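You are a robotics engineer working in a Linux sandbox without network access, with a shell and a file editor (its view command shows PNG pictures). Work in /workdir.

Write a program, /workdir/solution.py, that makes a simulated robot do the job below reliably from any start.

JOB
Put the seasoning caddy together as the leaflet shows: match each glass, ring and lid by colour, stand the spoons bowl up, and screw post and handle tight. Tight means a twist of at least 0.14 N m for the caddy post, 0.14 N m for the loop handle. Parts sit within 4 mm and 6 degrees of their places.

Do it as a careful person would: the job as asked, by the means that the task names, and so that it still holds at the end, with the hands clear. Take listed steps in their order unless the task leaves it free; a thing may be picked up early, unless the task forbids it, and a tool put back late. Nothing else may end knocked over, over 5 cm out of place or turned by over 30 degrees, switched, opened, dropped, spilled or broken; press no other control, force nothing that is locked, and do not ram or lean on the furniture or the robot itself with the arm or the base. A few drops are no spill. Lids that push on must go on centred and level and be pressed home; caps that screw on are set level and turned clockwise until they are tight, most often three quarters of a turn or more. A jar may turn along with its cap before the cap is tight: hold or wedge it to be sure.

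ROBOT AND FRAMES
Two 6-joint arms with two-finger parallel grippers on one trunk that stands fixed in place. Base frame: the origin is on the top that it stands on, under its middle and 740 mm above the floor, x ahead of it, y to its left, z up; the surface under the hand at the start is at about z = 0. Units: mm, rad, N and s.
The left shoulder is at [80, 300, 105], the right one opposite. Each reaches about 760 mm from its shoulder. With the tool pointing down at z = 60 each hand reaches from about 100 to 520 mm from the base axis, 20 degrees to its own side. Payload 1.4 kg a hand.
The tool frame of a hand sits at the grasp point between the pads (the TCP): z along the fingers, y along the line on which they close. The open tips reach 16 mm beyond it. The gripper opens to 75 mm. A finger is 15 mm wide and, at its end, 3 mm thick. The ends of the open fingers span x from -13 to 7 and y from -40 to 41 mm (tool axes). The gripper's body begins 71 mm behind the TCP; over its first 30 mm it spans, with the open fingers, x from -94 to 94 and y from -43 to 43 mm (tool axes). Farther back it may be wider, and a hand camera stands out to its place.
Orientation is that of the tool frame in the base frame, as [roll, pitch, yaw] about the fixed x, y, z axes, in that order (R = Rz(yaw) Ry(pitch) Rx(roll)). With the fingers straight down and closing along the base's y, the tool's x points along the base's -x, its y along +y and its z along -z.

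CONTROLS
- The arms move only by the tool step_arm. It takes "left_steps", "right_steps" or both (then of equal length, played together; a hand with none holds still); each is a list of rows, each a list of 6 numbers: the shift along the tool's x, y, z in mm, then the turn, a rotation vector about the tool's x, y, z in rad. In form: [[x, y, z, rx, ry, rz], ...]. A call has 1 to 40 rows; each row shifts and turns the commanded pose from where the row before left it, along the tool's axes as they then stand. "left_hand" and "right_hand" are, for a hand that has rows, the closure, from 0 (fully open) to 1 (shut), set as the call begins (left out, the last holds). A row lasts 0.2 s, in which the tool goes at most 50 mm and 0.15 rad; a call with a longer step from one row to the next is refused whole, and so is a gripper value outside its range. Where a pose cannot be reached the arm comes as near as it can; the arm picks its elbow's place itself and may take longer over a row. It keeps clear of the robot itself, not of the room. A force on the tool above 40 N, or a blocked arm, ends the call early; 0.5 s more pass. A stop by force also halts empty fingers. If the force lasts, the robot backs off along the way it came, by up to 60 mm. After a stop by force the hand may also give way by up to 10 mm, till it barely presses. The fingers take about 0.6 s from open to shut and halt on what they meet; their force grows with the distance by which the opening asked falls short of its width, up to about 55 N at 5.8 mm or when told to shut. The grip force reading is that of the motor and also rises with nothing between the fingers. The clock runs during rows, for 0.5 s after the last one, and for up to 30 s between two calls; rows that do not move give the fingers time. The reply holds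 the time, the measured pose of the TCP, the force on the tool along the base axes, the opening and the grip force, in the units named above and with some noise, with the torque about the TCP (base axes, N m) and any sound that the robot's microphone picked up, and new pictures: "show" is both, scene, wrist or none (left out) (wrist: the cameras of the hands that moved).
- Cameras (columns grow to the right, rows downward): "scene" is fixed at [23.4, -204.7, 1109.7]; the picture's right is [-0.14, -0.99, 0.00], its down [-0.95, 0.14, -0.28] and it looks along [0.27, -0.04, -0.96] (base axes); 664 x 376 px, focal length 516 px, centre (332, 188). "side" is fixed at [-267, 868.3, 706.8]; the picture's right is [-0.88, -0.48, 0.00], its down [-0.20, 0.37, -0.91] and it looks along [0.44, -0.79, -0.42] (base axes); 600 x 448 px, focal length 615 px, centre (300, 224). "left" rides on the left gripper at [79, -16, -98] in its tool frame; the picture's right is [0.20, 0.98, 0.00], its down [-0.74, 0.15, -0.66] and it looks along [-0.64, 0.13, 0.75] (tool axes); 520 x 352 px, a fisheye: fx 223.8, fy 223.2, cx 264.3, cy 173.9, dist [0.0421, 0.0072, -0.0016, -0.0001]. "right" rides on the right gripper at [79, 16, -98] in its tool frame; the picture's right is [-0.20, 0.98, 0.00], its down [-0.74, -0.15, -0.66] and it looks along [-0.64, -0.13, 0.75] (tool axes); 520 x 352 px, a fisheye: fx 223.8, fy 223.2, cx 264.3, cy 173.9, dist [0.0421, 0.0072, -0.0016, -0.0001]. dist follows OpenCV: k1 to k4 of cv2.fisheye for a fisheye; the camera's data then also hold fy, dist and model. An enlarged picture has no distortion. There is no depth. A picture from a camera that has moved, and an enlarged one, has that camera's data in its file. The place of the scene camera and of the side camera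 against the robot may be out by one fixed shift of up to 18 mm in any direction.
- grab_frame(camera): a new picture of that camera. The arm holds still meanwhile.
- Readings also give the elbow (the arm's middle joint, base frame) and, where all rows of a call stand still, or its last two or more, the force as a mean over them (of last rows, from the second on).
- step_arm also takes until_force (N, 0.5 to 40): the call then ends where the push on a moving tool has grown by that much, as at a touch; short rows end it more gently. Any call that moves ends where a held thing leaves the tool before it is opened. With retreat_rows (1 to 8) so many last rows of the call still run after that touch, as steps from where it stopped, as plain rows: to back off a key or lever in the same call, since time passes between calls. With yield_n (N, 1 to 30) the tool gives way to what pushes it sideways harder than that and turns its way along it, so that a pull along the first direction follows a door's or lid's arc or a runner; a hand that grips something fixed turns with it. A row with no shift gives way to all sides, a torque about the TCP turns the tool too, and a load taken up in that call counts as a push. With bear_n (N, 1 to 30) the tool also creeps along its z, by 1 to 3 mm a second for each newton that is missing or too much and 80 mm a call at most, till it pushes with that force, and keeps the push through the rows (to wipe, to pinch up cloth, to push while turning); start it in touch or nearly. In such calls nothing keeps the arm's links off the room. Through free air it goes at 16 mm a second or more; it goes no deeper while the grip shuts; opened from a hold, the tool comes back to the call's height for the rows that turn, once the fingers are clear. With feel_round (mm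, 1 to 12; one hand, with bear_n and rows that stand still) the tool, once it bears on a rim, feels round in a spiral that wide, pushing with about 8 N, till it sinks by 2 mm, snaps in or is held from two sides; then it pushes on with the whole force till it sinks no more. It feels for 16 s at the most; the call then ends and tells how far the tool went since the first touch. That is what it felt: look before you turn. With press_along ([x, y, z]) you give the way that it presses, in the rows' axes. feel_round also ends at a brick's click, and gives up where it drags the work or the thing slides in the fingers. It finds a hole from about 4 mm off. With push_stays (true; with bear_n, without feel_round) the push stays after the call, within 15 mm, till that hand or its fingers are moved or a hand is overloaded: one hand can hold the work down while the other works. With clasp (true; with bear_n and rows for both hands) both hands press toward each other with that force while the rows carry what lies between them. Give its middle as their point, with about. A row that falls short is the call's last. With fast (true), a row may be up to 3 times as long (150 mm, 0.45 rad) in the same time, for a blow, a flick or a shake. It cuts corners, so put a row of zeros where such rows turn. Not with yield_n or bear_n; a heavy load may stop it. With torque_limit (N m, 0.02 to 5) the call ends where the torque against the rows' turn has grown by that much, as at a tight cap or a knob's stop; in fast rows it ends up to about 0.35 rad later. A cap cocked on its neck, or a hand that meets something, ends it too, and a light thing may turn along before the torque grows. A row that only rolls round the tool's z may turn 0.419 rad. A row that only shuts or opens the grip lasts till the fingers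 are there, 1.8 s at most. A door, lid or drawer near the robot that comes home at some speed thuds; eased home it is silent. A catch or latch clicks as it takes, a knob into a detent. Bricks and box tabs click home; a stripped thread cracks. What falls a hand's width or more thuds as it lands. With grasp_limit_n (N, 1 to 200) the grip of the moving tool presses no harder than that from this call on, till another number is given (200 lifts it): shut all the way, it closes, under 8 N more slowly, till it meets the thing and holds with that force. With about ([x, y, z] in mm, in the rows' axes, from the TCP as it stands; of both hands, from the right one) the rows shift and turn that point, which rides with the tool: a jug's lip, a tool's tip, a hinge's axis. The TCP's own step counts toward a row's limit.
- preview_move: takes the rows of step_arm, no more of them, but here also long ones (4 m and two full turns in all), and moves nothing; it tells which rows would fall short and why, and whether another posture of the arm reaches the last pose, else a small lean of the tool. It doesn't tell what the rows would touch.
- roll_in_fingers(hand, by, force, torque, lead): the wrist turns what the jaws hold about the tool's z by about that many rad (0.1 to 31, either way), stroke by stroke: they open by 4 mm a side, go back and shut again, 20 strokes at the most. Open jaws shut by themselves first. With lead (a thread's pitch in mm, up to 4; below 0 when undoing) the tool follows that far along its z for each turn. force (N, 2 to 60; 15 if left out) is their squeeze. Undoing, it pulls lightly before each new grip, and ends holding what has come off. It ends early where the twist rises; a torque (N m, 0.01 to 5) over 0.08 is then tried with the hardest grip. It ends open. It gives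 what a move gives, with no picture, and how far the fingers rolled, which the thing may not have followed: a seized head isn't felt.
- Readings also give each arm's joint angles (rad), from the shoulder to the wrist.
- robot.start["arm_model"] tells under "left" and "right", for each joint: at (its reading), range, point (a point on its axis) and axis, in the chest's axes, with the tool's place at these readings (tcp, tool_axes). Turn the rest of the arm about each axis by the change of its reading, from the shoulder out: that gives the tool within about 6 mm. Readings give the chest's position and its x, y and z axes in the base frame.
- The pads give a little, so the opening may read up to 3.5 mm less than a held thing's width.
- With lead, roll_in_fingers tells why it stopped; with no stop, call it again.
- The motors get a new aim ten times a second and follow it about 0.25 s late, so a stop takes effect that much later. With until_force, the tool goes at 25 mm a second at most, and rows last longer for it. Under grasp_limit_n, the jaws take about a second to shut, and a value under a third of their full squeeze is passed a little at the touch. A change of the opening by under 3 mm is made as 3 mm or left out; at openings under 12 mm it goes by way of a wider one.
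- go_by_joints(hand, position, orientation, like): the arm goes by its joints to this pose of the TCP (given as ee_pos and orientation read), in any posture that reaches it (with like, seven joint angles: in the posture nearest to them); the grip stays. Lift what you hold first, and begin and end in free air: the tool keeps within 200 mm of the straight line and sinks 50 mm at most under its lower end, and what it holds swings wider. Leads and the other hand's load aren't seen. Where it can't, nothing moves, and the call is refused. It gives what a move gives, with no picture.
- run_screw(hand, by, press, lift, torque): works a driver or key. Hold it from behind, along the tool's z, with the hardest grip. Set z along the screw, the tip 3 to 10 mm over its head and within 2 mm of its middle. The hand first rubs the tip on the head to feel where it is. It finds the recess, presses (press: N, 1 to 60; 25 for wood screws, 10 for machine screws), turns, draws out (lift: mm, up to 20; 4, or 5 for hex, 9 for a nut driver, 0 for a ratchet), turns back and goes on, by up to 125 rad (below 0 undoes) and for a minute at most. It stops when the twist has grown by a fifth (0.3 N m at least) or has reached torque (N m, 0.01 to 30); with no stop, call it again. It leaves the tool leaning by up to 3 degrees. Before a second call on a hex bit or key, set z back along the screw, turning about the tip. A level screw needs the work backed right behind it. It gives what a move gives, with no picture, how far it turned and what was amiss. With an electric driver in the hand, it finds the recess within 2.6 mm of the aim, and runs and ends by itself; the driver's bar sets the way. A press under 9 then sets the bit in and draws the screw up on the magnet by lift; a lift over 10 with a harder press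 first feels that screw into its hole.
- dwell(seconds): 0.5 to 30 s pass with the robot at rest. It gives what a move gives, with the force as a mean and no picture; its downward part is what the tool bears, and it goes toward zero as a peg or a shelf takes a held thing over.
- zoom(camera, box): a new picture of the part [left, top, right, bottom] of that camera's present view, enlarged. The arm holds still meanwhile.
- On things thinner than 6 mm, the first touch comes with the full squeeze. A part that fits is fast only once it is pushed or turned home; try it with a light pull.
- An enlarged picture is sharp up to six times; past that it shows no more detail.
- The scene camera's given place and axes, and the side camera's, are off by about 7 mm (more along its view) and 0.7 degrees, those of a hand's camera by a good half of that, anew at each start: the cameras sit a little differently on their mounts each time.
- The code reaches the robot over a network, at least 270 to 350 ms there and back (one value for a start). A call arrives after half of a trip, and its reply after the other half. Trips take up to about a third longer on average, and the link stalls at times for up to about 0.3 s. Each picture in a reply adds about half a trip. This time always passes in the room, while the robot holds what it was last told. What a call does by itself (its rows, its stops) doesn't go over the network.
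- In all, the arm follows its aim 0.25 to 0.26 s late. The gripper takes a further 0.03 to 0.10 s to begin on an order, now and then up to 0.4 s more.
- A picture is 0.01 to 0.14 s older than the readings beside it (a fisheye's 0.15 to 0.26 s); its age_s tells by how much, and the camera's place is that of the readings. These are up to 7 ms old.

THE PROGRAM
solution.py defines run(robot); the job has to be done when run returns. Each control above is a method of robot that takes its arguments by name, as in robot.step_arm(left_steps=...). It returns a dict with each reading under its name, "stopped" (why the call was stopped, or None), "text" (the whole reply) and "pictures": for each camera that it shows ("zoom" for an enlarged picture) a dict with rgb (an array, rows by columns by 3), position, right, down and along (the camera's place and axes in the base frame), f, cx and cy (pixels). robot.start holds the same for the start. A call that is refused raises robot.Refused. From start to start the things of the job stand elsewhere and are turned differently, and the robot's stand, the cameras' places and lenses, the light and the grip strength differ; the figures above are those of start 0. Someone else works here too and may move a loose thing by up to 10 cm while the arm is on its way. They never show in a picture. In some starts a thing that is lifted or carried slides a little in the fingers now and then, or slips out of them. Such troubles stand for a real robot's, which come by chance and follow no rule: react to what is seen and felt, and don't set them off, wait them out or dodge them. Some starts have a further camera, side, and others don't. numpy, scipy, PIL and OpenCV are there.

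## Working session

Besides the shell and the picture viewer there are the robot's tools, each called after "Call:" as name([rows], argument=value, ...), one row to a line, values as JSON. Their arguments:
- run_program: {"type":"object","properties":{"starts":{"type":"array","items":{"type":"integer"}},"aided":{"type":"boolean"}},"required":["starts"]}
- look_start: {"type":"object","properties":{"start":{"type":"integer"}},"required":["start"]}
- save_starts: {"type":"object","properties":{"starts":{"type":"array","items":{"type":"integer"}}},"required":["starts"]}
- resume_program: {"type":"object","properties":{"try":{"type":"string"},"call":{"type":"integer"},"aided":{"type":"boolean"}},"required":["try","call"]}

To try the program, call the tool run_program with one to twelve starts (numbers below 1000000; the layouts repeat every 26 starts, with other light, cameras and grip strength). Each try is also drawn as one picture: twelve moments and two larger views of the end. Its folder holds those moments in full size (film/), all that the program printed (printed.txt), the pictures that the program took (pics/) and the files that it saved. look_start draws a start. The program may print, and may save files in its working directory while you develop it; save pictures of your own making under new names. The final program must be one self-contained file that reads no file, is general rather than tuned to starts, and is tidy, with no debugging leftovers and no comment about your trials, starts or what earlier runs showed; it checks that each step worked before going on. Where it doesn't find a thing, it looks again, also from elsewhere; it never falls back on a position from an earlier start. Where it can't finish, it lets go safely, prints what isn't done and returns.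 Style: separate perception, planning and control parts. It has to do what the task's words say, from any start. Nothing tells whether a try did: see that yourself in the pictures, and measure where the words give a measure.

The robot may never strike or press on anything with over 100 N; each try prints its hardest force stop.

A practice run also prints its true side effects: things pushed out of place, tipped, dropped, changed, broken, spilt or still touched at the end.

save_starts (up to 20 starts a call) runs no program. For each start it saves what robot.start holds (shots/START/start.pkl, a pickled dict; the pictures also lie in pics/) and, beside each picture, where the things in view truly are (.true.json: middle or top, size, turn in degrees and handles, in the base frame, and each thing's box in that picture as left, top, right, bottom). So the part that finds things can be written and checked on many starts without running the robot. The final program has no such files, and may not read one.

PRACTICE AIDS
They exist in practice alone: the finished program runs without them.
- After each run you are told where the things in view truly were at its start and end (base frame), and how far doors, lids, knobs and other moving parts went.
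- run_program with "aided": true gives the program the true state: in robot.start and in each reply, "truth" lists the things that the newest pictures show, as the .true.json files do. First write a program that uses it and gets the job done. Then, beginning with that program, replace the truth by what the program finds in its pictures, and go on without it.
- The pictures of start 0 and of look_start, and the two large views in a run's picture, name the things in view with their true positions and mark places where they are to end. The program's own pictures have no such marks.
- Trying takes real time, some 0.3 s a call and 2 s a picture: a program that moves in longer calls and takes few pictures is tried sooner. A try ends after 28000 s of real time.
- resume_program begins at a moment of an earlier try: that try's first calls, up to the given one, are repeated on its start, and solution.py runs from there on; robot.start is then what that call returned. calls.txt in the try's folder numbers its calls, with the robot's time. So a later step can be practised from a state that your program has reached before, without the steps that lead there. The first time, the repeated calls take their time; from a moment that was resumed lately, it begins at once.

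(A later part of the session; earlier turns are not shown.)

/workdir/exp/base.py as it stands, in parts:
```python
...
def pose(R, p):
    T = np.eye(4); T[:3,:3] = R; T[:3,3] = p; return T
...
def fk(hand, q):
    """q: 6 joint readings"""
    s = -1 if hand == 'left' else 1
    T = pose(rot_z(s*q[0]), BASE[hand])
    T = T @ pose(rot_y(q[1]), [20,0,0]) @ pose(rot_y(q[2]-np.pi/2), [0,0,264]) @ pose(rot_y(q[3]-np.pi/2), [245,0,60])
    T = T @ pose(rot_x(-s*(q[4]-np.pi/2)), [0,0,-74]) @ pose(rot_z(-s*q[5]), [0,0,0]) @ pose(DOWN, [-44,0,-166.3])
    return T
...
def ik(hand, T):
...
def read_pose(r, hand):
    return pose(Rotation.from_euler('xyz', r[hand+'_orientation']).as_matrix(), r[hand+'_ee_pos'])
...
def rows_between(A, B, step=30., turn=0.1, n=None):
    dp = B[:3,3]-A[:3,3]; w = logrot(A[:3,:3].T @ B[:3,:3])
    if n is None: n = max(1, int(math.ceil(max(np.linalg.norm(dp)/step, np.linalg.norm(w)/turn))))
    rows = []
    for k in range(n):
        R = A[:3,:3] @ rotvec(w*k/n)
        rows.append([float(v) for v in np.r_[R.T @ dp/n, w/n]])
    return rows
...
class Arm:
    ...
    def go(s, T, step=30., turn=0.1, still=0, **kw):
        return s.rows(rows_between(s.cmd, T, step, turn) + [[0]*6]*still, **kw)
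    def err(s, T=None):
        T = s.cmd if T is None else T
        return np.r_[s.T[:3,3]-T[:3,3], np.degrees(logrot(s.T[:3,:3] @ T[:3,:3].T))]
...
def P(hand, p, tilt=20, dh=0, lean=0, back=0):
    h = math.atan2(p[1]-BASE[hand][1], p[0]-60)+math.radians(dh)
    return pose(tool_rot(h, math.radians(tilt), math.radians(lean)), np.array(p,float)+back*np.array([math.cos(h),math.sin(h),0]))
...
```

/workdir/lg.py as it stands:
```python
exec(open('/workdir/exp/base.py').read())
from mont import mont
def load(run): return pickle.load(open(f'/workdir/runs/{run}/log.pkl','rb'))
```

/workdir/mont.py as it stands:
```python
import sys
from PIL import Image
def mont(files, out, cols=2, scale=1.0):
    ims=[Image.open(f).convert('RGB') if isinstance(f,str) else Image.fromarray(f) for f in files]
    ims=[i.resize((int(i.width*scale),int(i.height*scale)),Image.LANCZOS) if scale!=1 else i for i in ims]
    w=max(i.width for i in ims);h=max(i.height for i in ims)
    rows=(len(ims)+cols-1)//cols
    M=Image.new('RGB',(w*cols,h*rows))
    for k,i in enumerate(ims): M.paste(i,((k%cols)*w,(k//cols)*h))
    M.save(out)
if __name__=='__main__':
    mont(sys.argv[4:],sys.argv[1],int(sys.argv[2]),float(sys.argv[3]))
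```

View /workdir/tmp/a.png

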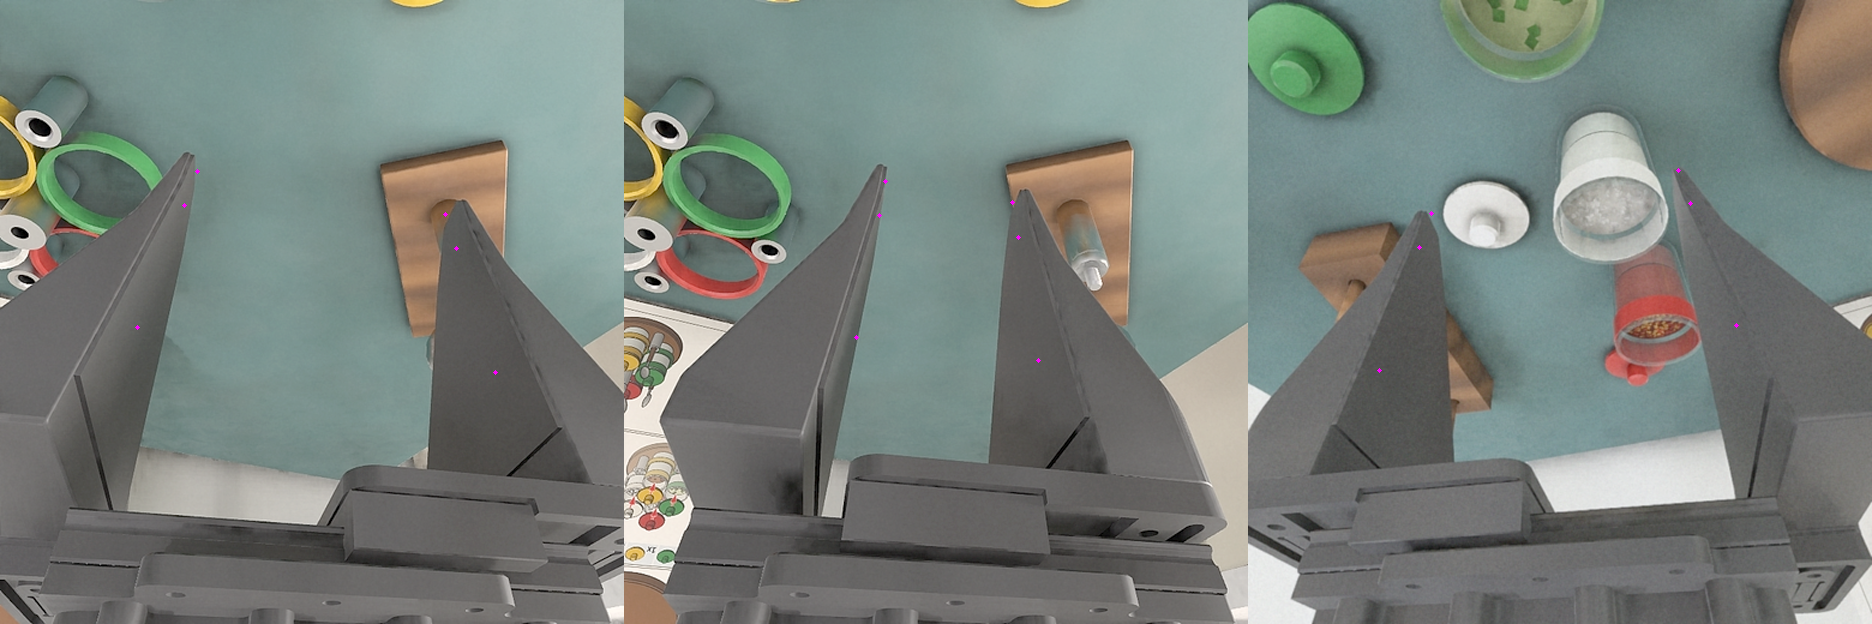

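View /workdir/tmp/b.png

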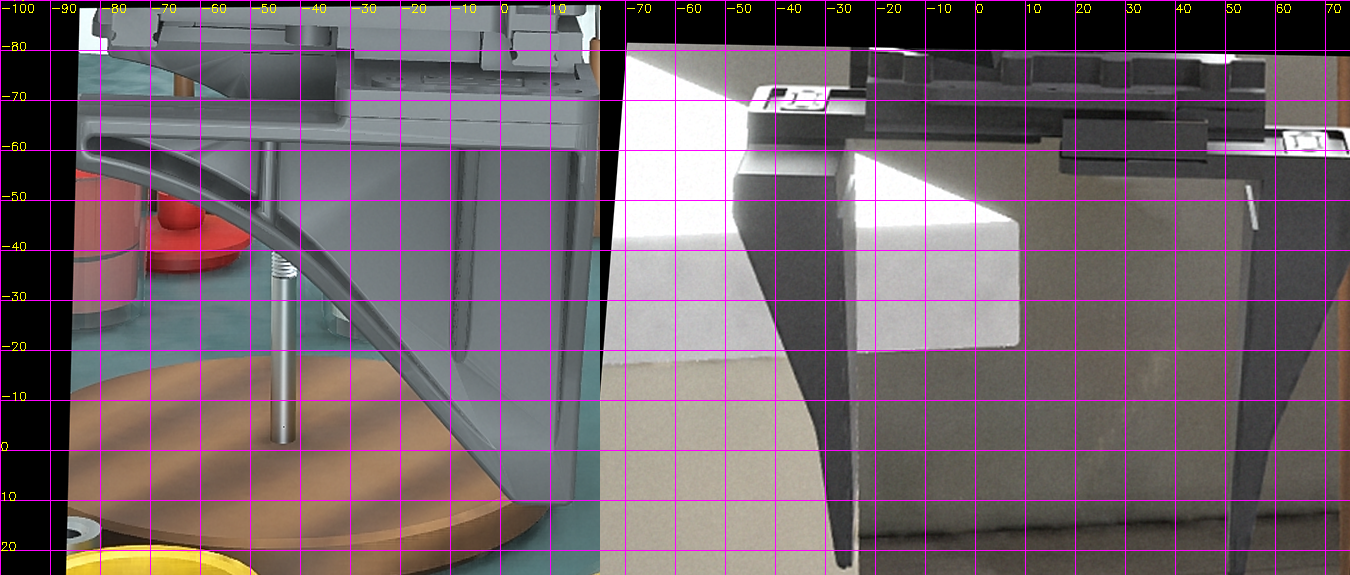

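```bash
cd /workdir
python3 - <<'EOF'
exec(open('lg.py').read())
for run in('004_start0','004_start7'):
  L=load(run)
  for h in('left','right'):
    D=[d for d in L if d.get('cam')==h and 'cmd' in d]
    qc=np.array([ik(h,d['cmd'])[0] for d in D]);qr=np.array([ik(h,read_pose(d['read'],h))[0] for d in D])
    n=31 if h=='left' else 14
    lag=np.degrees(qc-qr)[1:n];dq=np.degrees(np.diff(qc,axis=0))[:n-1]
    print(run,h)
    for j in range(6):
        p=lag[dq[:,j]>2,j];m=lag[dq[:,j]<-2,j]
        print('  j',j,'+ %.2f(%.2f)  - %.2f(%.2f)'%(p.mean(),p.std(),m.mean(),m.std()), p[:7],m[:7])
EOF
```

```text
004_start0 left
  j 0 + 0.21(0.06)  - -0.20(0.06) [0.17 0.34 0.29 0.13 0.2  0.2  0.19] [-0.24 -0.21 -0.16 -0.12 -0.14 -0.26 -0.28]
  j 1 + 0.66(0.15)  - -0.60(0.14) [0.53 0.67 0.85 0.36 0.56 0.74 0.8 ] [-0.54 -0.69 -0.64 -0.8  -0.41 -0.78 -0.39]
  j 2 + 0.45(0.31)  - -0.53(0.33) [ 0.03  0.9   0.53  0.79  0.14  0.49 -0.24] [-0.67 -0.62 -1.02  0.04 -0.55 -0.81 -0.77]
  j 3 + 0.09(0.21)  - -0.45(0.26) [-0.2   0.39  0.19 -0.16  0.15  0.39  0.22] [-0.05 -0.28 -0.58 -0.34 -0.31  0.01 -0.58]
  j 4 + 0.43(0.17)  - -0.18(0.17) [0.3  0.52 0.68 0.31 0.34 0.77 0.39] [-0.3  -0.35  0.13 -0.24 -0.01 -0.08 -0.42]
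  j 5 + 0.33(0.11)  - -0.33(0.15) [0.36 0.22 0.43 0.31 0.32 0.4  0.36] [-0.25 -0.38 -0.03 -0.39 -0.49 -0.21 -0.4 ]
004_start0 right
  j 0 + 0.20(0.15)  - -0.20(0.14) [0.01 0.08 0.21 0.44 0.25] [-0.07 -0.43 -0.28 -0.06 -0.18]
  j 1 + 0.30(0.12)  - -0.27(0.13) [0.32 0.48 0.26 0.16] [-0.51 -0.36 -0.15 -0.29 -0.11 -0.22]
  j 2 + 0.21(0.17)  - -0.51(0.13) [ 0.35  0.36 -0.04  0.02  0.18  0.38] [-0.5  -0.31 -0.73 -0.54 -0.57 -0.39]
  j 3 + 0.29(0.07)  - -0.20(0.25) [0.29 0.33 0.15 0.4  0.36 0.26 0.26] [-0.32 -0.33 -0.04  0.3  -0.31 -0.47]
  j 4 + 0.25(0.05)  - -0.50(0.08) [0.27 0.24 0.31 0.28 0.16] [-0.4  -0.49 -0.48 -0.64 -0.46]
  j 5 + 0.29(0.17)  - -0.36(0.15) [0.19 0.39 0.44 0.22 0.51 0.01] [-0.39 -0.21 -0.14 -0.56 -0.53 -0.35]
004_start7 left
  j 0 + 0.24(0.19)  - -0.13(0.10) [ 0.48  0.29  0.29  0.27 -0.12  0.05  0.06] [-0.13 -0.17 -0.13 -0.15 -0.02 -0.05 -0.35]
  j 1 + 0.53(0.18)  - -0.43(0.21) [0.51 0.69 0.6  0.17 0.27 0.68 0.58] [-0.62 -0.48 -0.56 -0.19 -0.6  -0.46 -0.69]
  j 2 + 0.25(0.23)  - -0.65(0.20) [ 0.36  0.62  0.12  0.1   0.36  0.57 -0.  ] [-0.4  -0.68 -0.48 -0.59 -0.39 -0.71 -0.82]
  j 3 + 0.40(0.17)  - -0.28(0.19) [0.11 0.11 0.45 0.31 0.48 0.37 0.27] [-0.21 -0.77 -0.26 -0.04 -0.27 -0.31 -0.26]
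  j 4 + 0.33(0.13)  - -0.33(0.12) [0.48 0.28 0.43 0.41 0.09 0.24 0.41] [-0.26 -0.32 -0.32 -0.4  -0.19 -0.17 -0.55]
  j 5 + 0.25(0.19)  - -0.33(0.20) [ 0.51  0.09  0.26  0.49  0.26  0.2  -0.06] [-0.06 -0.24 -0.46 -0.63 -0.09 -0.19 -0.47]
004_start7 right
  j 0 + 0.16(0.08)  - -0.20(0.04) [0.17 0.09 0.09 0.28] [-0.16 -0.25 -0.2  -0.18]
  j 1 + 0.95(0.60)  - -0.10(0.64) [1.06 0.17 1.63] [-0.5  -0.86  0.73  0.68  0.2  -0.97  0.02]
  j 2 + -2.26(1.24)  - -2.85(0.96) [-1.54 -0.81 -4.13 -3.08 -2.84 -0.49 -2.91] [-2.99 -3.38 -1.25 -3.77]
  j 3 + 2.42(0.13)  - 1.26(0.72) [2.31 2.35 2.6 ] [1.11 0.88 2.47 0.58]
  j 4 + 0.14(0.15)  - -0.41(0.15) [ 0.08 -0.03  0.02  0.14  0.21  0.43] [-0.68 -0.41 -0.42 -0.31 -0.23]
  j 5 + 0.39(0.12)  - -0.27(0.16) [0.37 0.25 0.42 0.29 0.39 0.62] [-0.57 -0.33 -0.14 -0.25 -0.36 -0.01 -0.25]
```

```bash
cd /workdir; cat > exp/e4.py <<'EOF'
BAND=np.radians([.2,.5,.45,.3,.3,.3])
def run(robot):
    L = Arm(robot, 'left'); h='left'
    p = L.T[:3,3].copy(); L.go(pose(L.T[:3,:3], p+[0,0,30])); L.go(P(h, p+[0,0,60], 25))
    rng=np.random.default_rng(0)
    def path(Ts):
        rows=[];c=L.cmd
        for T in Ts: rows+=rows_between(c,T,n=1);c=T
        return L.rows(rows)
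    def shift(T):
        return pose(T[:3,:3]@L.T[:3,:3].T@L.cmd[:3,:3], L.cmd[:3,3]+T[:3,3]-L.T[:3,3])
    for name in ('d1','d2','d3','play'):
        errs=[]
        for k in range(6):
            T=P(h,[rng.uniform(250,400),rng.uniform(-20,150),rng.uniform(130,170)],28,rng.uniform(-30,30))
            q0=ik(h,L.cmd)[0];L.go(T);lag=BAND*np.sign(ik(h,T)[0]-q0);es=[L.err(T)[:3]]
            for it in range(3):
                if name=='play':
                    qr=ik(h,L.T)[0];e=ik(h,T)[0]-qr
                    d=np.where(np.abs(e)>np.radians(.05),e+BAND*np.sign(e)-lag,0)
                    path([fk(h,ik(h,L.cmd)[0]+d)]*2);lag=np.clip(lag+d-(ik(h,L.T)[0]-qr),-BAND,BAND)
                else:
                    q=ik(h,L.cmd if it==0 else shift(T))[0]
                    amp={'d1':[2.4*(1-i/12)*(-1)**i for i in range(12)],'d2':np.repeat([2*(1-i/8)*(-1)**i for i in range(7)],2),'d3':[3.5*(1-i/20)*(-1)**i for i in range(18)]}[name]
                    path([fk(h,q+a*BAND) for a in amp]+[fk(h,q)])
                es.append(L.err(T)[:3])
            errs.append(es)
        errs=np.array(errs);print(name,'xy',np.linalg.norm(errs[...,:2],axis=2).mean(0),np.linalg.norm(errs[...,:2],axis=2).max(0),'z',np.abs(errs[...,2]).mean(0),errs[...,2].mean(0),L.r['clock'])
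    spot=[260,160]
    L.go(P(h,spot+[130],15),grip=1);L.go(P(h,spot+[35],15));print('above',L.err(),L.r['left_contact_force'])
    def down(d,n,**kw):
        r=L.rows([list(L.cmd[:3,:3].T@[0,0,-d/n])+[0,0,0]]*n,**kw);print(kw,'z',L.T[2,3],'err',L.err(),r['left_contact_force'],r['clock']);return r
    r=down(40,10,until_force=3);print(r['text'][:200],[k for k in r if 'left_' not in k and 'right_' not in k])
    L.cmd=L.T;down(0,3);down(-20,2);down(40,20,until_force=6);L.cmd=L.T;down(0,3);down(-20,2);down(18,3)
    for k in range(8): down(3,1)
    down(-40,3);L.cmd=L.T
    down(30,10,until_force=3);L.cmd=L.T;r=down(0,15,bear_n=8);print([k for k in r if 'left_' not in k and 'right_' not in k]);down(0,3);down(-20,2)
EOF
cat exp/base.py exp/e4.py > solution.py
```

```text
(no output)
```

Call:
run_program(starts=[0])

```text
start 0: the program crashed; ended at 163 s after 52 calls; force stops 0; side effects: none; picture: runs/006_start0/film.png
truly, at the start (base frame, mm): caddy foot middle [305.0, -187.0, 40.0], turned -81.0 degrees; chilli flakes glass middle [455.0, -298.0, 38.0], turned -88.0 degrees; red lid middle [505.0, -460.0, 15.0], turned -60.0 degrees; seasoning spoon middle [267.0, -598.0, 63.0], turned -95.0 degrees; sugar glass middle [331.0, -341.0, 38.0], turned -76.0 degrees; white lid middle [386.0, -477.0, 15.0], turned -60.0 degrees; seasoning spoon middle [324.0, -624.0, 63.0], turned -111.0 degrees; fish sauce glass middle [144.0, -87.0, 38.0], turned -96.0 degrees; yellow lid middle [114.0, 22.0, 15.0], turned -107.0 degrees; seasoning spoon middle [381.0, -644.0, 63.0], turned -111.0 degrees; vinegar glass middle [228.0, -355.0, 38.0], turned -103.0 degrees; green lid middle [296.0, -481.0, 15.0], turned -80.0 degrees; seasoning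 spoon middle [437.0, -665.0, 63.0], turned -110.0 degrees; ring frame middle [405.0, 66.0, 26.0], turned -92.0 degrees; caddy post middle [419.0, 220.0, 44.0], turned -85.0 degrees; loop handle middle [513.0, 229.0, 51.0], turned -85.0 degrees
truly, at the end (base frame, mm): caddy foot middle [305.0, -187.0, 40.0], turned -81.0 degrees; chilli flakes glass middle [455.0, -298.0, 38.0], turned -88.0 degrees; red lid middle [505.0, -460.0, 15.0], turned -60.0 degrees; seasoning spoon middle [267.0, -598.0, 63.0], turned -95.0 degrees; sugar glass middle [331.0, -341.0, 38.0], turned -76.0 degrees; white lid middle [386.0, -477.0, 15.0], turned -60.0 degrees; seasoning spoon middle [324.0, -624.0, 63.0], turned -111.0 degrees; fish sauce glass middle [144.0, -87.0, 38.0], turned -96.0 degrees; yellow lid middle [114.0, 22.0, 15.0], turned -107.0 degrees; seasoning spoon middle [381.0, -644.0, 63.0], turned -111.0 degrees; vinegar glass middle [228.0, -355.0, 38.0], turned -103.0 degrees; green lid middle [296.0, -481.0, 15.0], turned -80.0 degrees; seasoning spoon middle [437.0, -665.0, 63.0], turned -110.0 degrees; ring frame middle [405.0, 66.0, 26.0], turned -92.0 degrees; caddy post middle [419.0, 220.0, 44.0], turned -85.0 degrees; loop handle middle [513.0, 229.0, 51.0], turned -85.0 degrees
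d1 xy [2.43 0.62 0.82 1.02] [4.32 1.26 1.56 2.13] z [2.31 1.23 0.86 0.64] [-1.29 -1.22  0.73  0.64] 80.3
d2 xy [2.71 0.66 1.   0.84] [3.59 1.1  1.54 1.41] z [1.02 0.94 0.78 0.9 ] [-0.18 -0.94 -0.04 -0.16] 160.7
Traceback (most recent call last):
  File "solution.py", line 143, in run
    path([fk(h,q+a*BAND) for a in amp]+[fk(h,q)])
    ~~~~^^^^^^^^^^^^^^^^^^^^^^^^^^^^^^^^^^^^^^^^^
  File "solution.py", line 127, in path
    return L.rows(rows)
           ~~~~~~^^^^^^
  File "solution.py", line 73, in rows
    s.r = s.robot.step_arm(**a, **kw)
          ~~~~~~~~~~~~~~~~^^^^^^^^^^^
Refused: row 2 steps farther than a row can; nothing moved
```

```bash
cd /workdir; cut -c1-330 runs/006_start0/printed.txt
```

```text
d1 xy [2.43 0.62 0.82 1.02] [4.32 1.26 1.56 2.13] z [2.31 1.23 0.86 0.64] [-1.29 -1.22  0.73  0.64] 80.3
d2 xy [2.71 0.66 1.   0.84] [3.59 1.1  1.54 1.41] z [1.02 0.94 0.78 0.9 ] [-0.18 -0.94 -0.04 -0.16] 160.7
Traceback (most recent call last):
  File "solution.py", line 143, in run
    path([fk(h,q+a*BAND) for a in amp]+[fk(h,q)])
    ~~~~^^^^^^^^^^^^^^^^^^^^^^^^^^^^^^^^^^^^^^^^^
  File "solution.py", line 127, in path
    return L.rows(rows)
           ~~~~~~^^^^^^
  File "solution.py", line 73, in rows
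    s.r = s.robot.step_arm(**a, **kw)
          ~~~~~~~~~~~~~~~~^^^^^^^^^^^
Refused: row 2 steps farther than a row can; nothing moved
```

```bash
cd /workdir; ls; ls exp runs shots src
```

```text
exp
lg.py
mont.py
pics
runs
shots
solution.py
src
start0
tmp
exp:
base.py
e1.py
e2.py
e3.py
e4.py
g2.py
g_frame.py
g_parts.py
k1.py
vis0.py

runs:
002_start0
003_start0
004_start0
004_start7
005_start12
005_start2
006_start0

shots:
0
1
10
11
12
2
3
4
5
6
7
8
9

src:
```

```bash
cd /workdir; cat exp/base.py; cat exp/e4.py; cat lg.py mont.py
```

```text
import math, pickle, time
import numpy as np
import cv2
from scipy.spatial.transform import Rotation

def rotvec(v): return Rotation.from_rotvec(np.asarray(v, float)).as_matrix()
def logrot(R): return Rotation.from_matrix(R).as_rotvec()
def rot_x(a): return rotvec([a,0,0])
def rot_y(a): return rotvec([0,a,0])
def rot_z(a): return rotvec([0,0,a])
def pose(R, p):
    T = np.eye(4); T[:3,:3] = R; T[:3,3] = p; return T
def inv(T): return pose(T[:3,:3].T, -T[:3,:3].T @ T[:3,3])
DOWN = np.diag([-1.0, 1.0, -1.0])
def tool_rot(heading, tilt=0.0, lean=0.0):
    """heading: direction from camera to fingers; tilt: fingers swing that way"""
    return rot_z(heading) @ rot_y(-tilt) @ rot_x(lean) @ DOWN
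BASE = {'left': np.array([60.,300.,105.]), 'right': np.array([60.,-300.,105.])}
FORE = math.hypot(245, 60); FORE_A = math.atan2(60,245)
def fk(hand, q):
    """q: 6 joint readings"""
    s = -1 if hand == 'left' else 1
    T = pose(rot_z(s*q[0]), BASE[hand])
    T = T @ pose(rot_y(q[1]), [20,0,0]) @ pose(rot_y(q[2]-np.pi/2), [0,0,264]) @ pose(rot_y(q[3]-np.pi/2), [245,0,60])
    T = T @ pose(rot_x(-s*(q[4]-np.pi/2)), [0,0,-74]) @ pose(rot_z(-s*q[5]), [0,0,0]) @ pose(DOWN, [-44,0,-166.3])
    return T
LO = np.array([-2.58309,-1.53589,0.03491,-1.53589,0.03491,-2.05949]); HI = np.array([3.01942,2.05949,3.05433,1.53589,3.10669,2.05949])
def ik(hand, T):
    s = -1 if hand == 'left' else 1
    W = T[:3,3] + T[:3,:3] @ [-44,0,-166.3] - BASE[hand]
    a = math.atan2(W[1], W[0])
    M = rot_z(-a) @ T[:3,:3] @ DOWN
    p, r, y = Rotation.from_matrix(M).as_euler('YXZ')
    x = math.hypot(W[0], W[1]) - 20 + 74*math.sin(p); z = W[2] + 74*math.cos(p)
    d = math.hypot(x, z)
    c = (264**2 + d*d - FORE**2)/(2*264*d)
    if abs(c) > 1: return None, d
    q1 = math.atan2(x, z) - math.acos(c)
    ex, ez = x - 264*math.sin(q1), z - 264*math.cos(q1)
    f = FORE_A - math.atan2(ez, ex)
    q = np.array([s*a, q1, f - q1 + np.pi/2, p - f + np.pi/2, np.pi/2 - s*r, -s*y])
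    return q, d
def read_pose(r, hand):
    return pose(Rotation.from_euler('xyz', r[hand+'_orientation']).as_matrix(), r[hand+'_ee_pos'])
def read_q(r, hand):
    q = r[hand+'_joint angles']; return np.array([q[0],q[1],q[3],q[4],q[5],q[6]])
def rows_between(A, B, step=30., turn=0.1, n=None):
    dp = B[:3,3]-A[:3,3]; w = logrot(A[:3,:3].T @ B[:3,:3])
    if n is None: n = max(1, int(math.ceil(max(np.linalg.norm(dp)/step, np.linalg.norm(w)/turn))))
    rows = []
    for k in range(n):
        R = A[:3,:3] @ rotvec(w*k/n)
        rows.append([float(v) for v in np.r_[R.T @ dp/n, w/n]])
    return rows
LOG = []
def keep(tag, r, **kw):
    d = {k:v for k,v in r.items() if k != 'truth'}
    d['tag'] = tag; d.update(kw)
    if 'truth' in r: d['truth'] = r['truth']
    LOG.append(d); return r
def dump():
    pickle.dump(LOG, open('log.pkl','wb'))
np.set_printoptions(precision=2, suppress=True, linewidth=170)
class Arm:
    def __init__(s, robot, hand):
        s.robot, s.hand = robot, hand
        s.r = robot.start; s.cmd = read_pose(s.r, hand)
    @property
    def T(s): return read_pose(s.r, s.hand)
    def rows(s, rows, grip=None, **kw):
        a = {s.hand+'_steps': rows}
        if grip is not None: a[s.hand+'_hand'] = grip
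        s.r = s.robot.step_arm(**a, **kw)
        for row in rows: s.cmd = s.cmd @ pose(rotvec(row[3:]), row[:3])
        if s.r['stopped']: print('STOPPED', s.r['stopped'])
        return s.r
    def go(s, T, step=30., turn=0.1, still=0, **kw):
        return s.rows(rows_between(s.cmd, T, step, turn) + [[0]*6]*still, **kw)
    def err(s, T=None):
        T = s.cmd if T is None else T
        return np.r_[s.T[:3,3]-T[:3,3], np.degrees(logrot(s.T[:3,:3] @ T[:3,:3].T))]
class Cam:
    def __init__(s, p):
        s.rgb = p['rgb']; R = np.array([p['right'], p['down'], p['along']], float).T
        u, _, vt = np.linalg.svd(R); s.T = pose(u @ vt, p['position'])
        s.f, s.fy, s.cx, s.cy, s.dist = p['f'], p.get('fy', p['f']), p['cx'], p['cy'], p.get('dist')
    def pix(s, P):
        P = np.asarray(P, float)
        if s.dist is None:
            z = np.maximum(P[...,2], 1e-3)
            return np.stack([s.f*P[...,0]/z + s.cx, s.fy*P[...,1]/z + s.cy], -1)
        r = np.hypot(P[...,0], P[...,1]) + 1e-9; t = np.arctan2(r, P[...,2]); k = s.dist
        d = t*(1+k[0]*t**2+k[1]*t**4+k[2]*t**6+k[3]*t**8)/r
        return np.stack([s.f*P[...,0]*d + s.cx, s.fy*P[...,1]*d + s.cy], -1)
    def project(s, P, T=None):
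        T = s.T if T is None else T
        return s.pix((np.asarray(P, float) - T[:3,3]) @ T[:3,:3])
def truth(r, name):
    return [t for t in r['truth'] if name in t['name']]
def hand_cam(robot, arm):
    c = Cam(robot.start['pictures'][arm.hand])
    c.T = arm.T @ inv(read_pose(robot.start, arm.hand)) @ c.T
    return c
def zoom_at(robot, cam, name, p, rad, tag, **kw):
    d = np.linalg.norm(np.array(p)-cam.T[:3,3]); u = cam.project(p); h = max(cam.f*rad/d, 20)
    H, W = cam.rgb.shape[:2]
    box = [int(np.clip(v,0,m)) for v,m in zip((u[0]-h,u[1]-h,u[0]+h,u[1]+h),(W,H,W,H))]
    try:
        return keep(tag, robot.zoom(camera=name, box=box), box=box, cam=name, **kw)
    except robot.Refused as e:
        print('refused', tag, box, e)
def P(hand, p, tilt=20, dh=0, lean=0, back=0):
    h = math.atan2(p[1]-BASE[hand][1], p[0]-60)+math.radians(dh)
    return pose(tool_rot(h, math.radians(tilt), math.radians(lean)), np.array(p,float)+back*np.array([math.cos(h),math.sin(h),0]))
def mintilt(hand, p, dh=0, lean=0, lo=0):
    for t in range(lo, 80):
        q, d = ik(hand, P(hand, p, t, dh, lean))
        if q is not None and d < 500 and (q > LO+0.05).all() and (q < HI-0.05).all(): return t
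BAND=np.radians([.2,.5,.45,.3,.3,.3])
def run(robot):
    L = Arm(robot, 'left'); h='left'
    p = L.T[:3,3].copy(); L.go(pose(L.T[:3,:3], p+[0,0,30])); L.go(P(h, p+[0,0,60], 25))
    rng=np.random.default_rng(0)
    def path(Ts):
        rows=[];c=L.cmd
        for T in Ts: rows+=rows_between(c,T,n=1);c=T
        return L.rows(rows)
    def shift(T):
        return pose(T[:3,:3]@L.T[:3,:3].T@L.cmd[:3,:3], L.cmd[:3,3]+T[:3,3]-L.T[:3,3])
    for name in ('d1','d2','d3','play'):
        errs=[]
        for k in range(6):
            T=P(h,[rng.uniform(250,400),rng.uniform(-20,150),rng.uniform(130,170)],28,rng.uniform(-30,30))
            q0=ik(h,L.cmd)[0];L.go(T);lag=BAND*np.sign(ik(h,T)[0]-q0);es=[L.err(T)[:3]]
            for it in range(3):
                if name=='play':
                    qr=ik(h,L.T)[0];e=ik(h,T)[0]-qr
                    d=np.where(np.abs(e)>np.radians(.05),e+BAND*np.sign(e)-lag,0)
                    path([fk(h,ik(h,L.cmd)[0]+d)]*2);lag=np.clip(lag+d-(ik(h,L.T)[0]-qr),-BAND,BAND)
                else:
                    q=ik(h,L.cmd if it==0 else shift(T))[0]
                    amp={'d1':[2.4*(1-i/12)*(-1)**i for i in range(12)],'d2':np.repeat([2*(1-i/8)*(-1)**i for i in range(7)],2),'d3':[3.5*(1-i/20)*(-1)**i for i in range(18)]}[name]
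                    path([fk(h,q+a*BAND) for a in amp]+[fk(h,q)])
                es.append(L.err(T)[:3])
            errs.append(es)
        errs=np.array(errs);print(name,'xy',np.linalg.norm(errs[...,:2],axis=2).mean(0),np.linalg.norm(errs[...,:2],axis=2).max(0),'z',np.abs(errs[...,2]).mean(0),errs[...,2].mean(0),L.r['clock'])
    spot=[260,160]
    L.go(P(h,spot+[130],15),grip=1);L.go(P(h,spot+[35],15));print('above',L.err(),L.r['left_contact_force'])
    def down(d,n,**kw):
        r=L.rows([list(L.cmd[:3,:3].T@[0,0,-d/n])+[0,0,0]]*n,**kw);print(kw,'z',L.T[2,3],'err',L.err(),r['left_contact_force'],r['clock']);return r
    r=down(40,10,until_force=3);print(r['text'][:200],[k for k in r if 'left_' not in k and 'right_' not in k])
    L.cmd=L.T;down(0,3);down(-20,2);down(40,20,until_force=6);L.cmd=L.T;down(0,3);down(-20,2);down(18,3)
    for k in range(8): down(3,1)
    down(-40,3);L.cmd=L.T
    down(30,10,until_force=3);L.cmd=L.T;r=down(0,15,bear_n=8);print([k for k in r if 'left_' not in k and 'right_' not in k]);down(0,3);down(-20,2)
exec(open('/workdir/exp/base.py').read())
from mont import mont
def load(run): return pickle.load(open(f'/workdir/runs/{run}/log.pkl','rb'))
import sys
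from PIL import Image
def mont(files, out, cols=2, scale=1.0):
    ims=[Image.open(f).convert('RGB') if isinstance(f,str) else Image.fromarray(f) for f in files]
    ims=[i.resize((int(i.width*scale),int(i.height*scale)),Image.LANCZOS) if scale!=1 else i for i in ims]
    w=max(i.width for i in ims);h=max(i.height for i in ims)
    rows=(len(ims)+cols-1)//cols
    M=Image.new('RGB',(w*cols,h*rows))
    for k,i in enumerate(ims): M.paste(i,((k%cols)*w,(k//cols)*h))
    M.save(out)
if __name__=='__main__':
    mont(sys.argv[4:],sys.argv[1],int(sys.argv[2]),float(sys.argv[3]))
```

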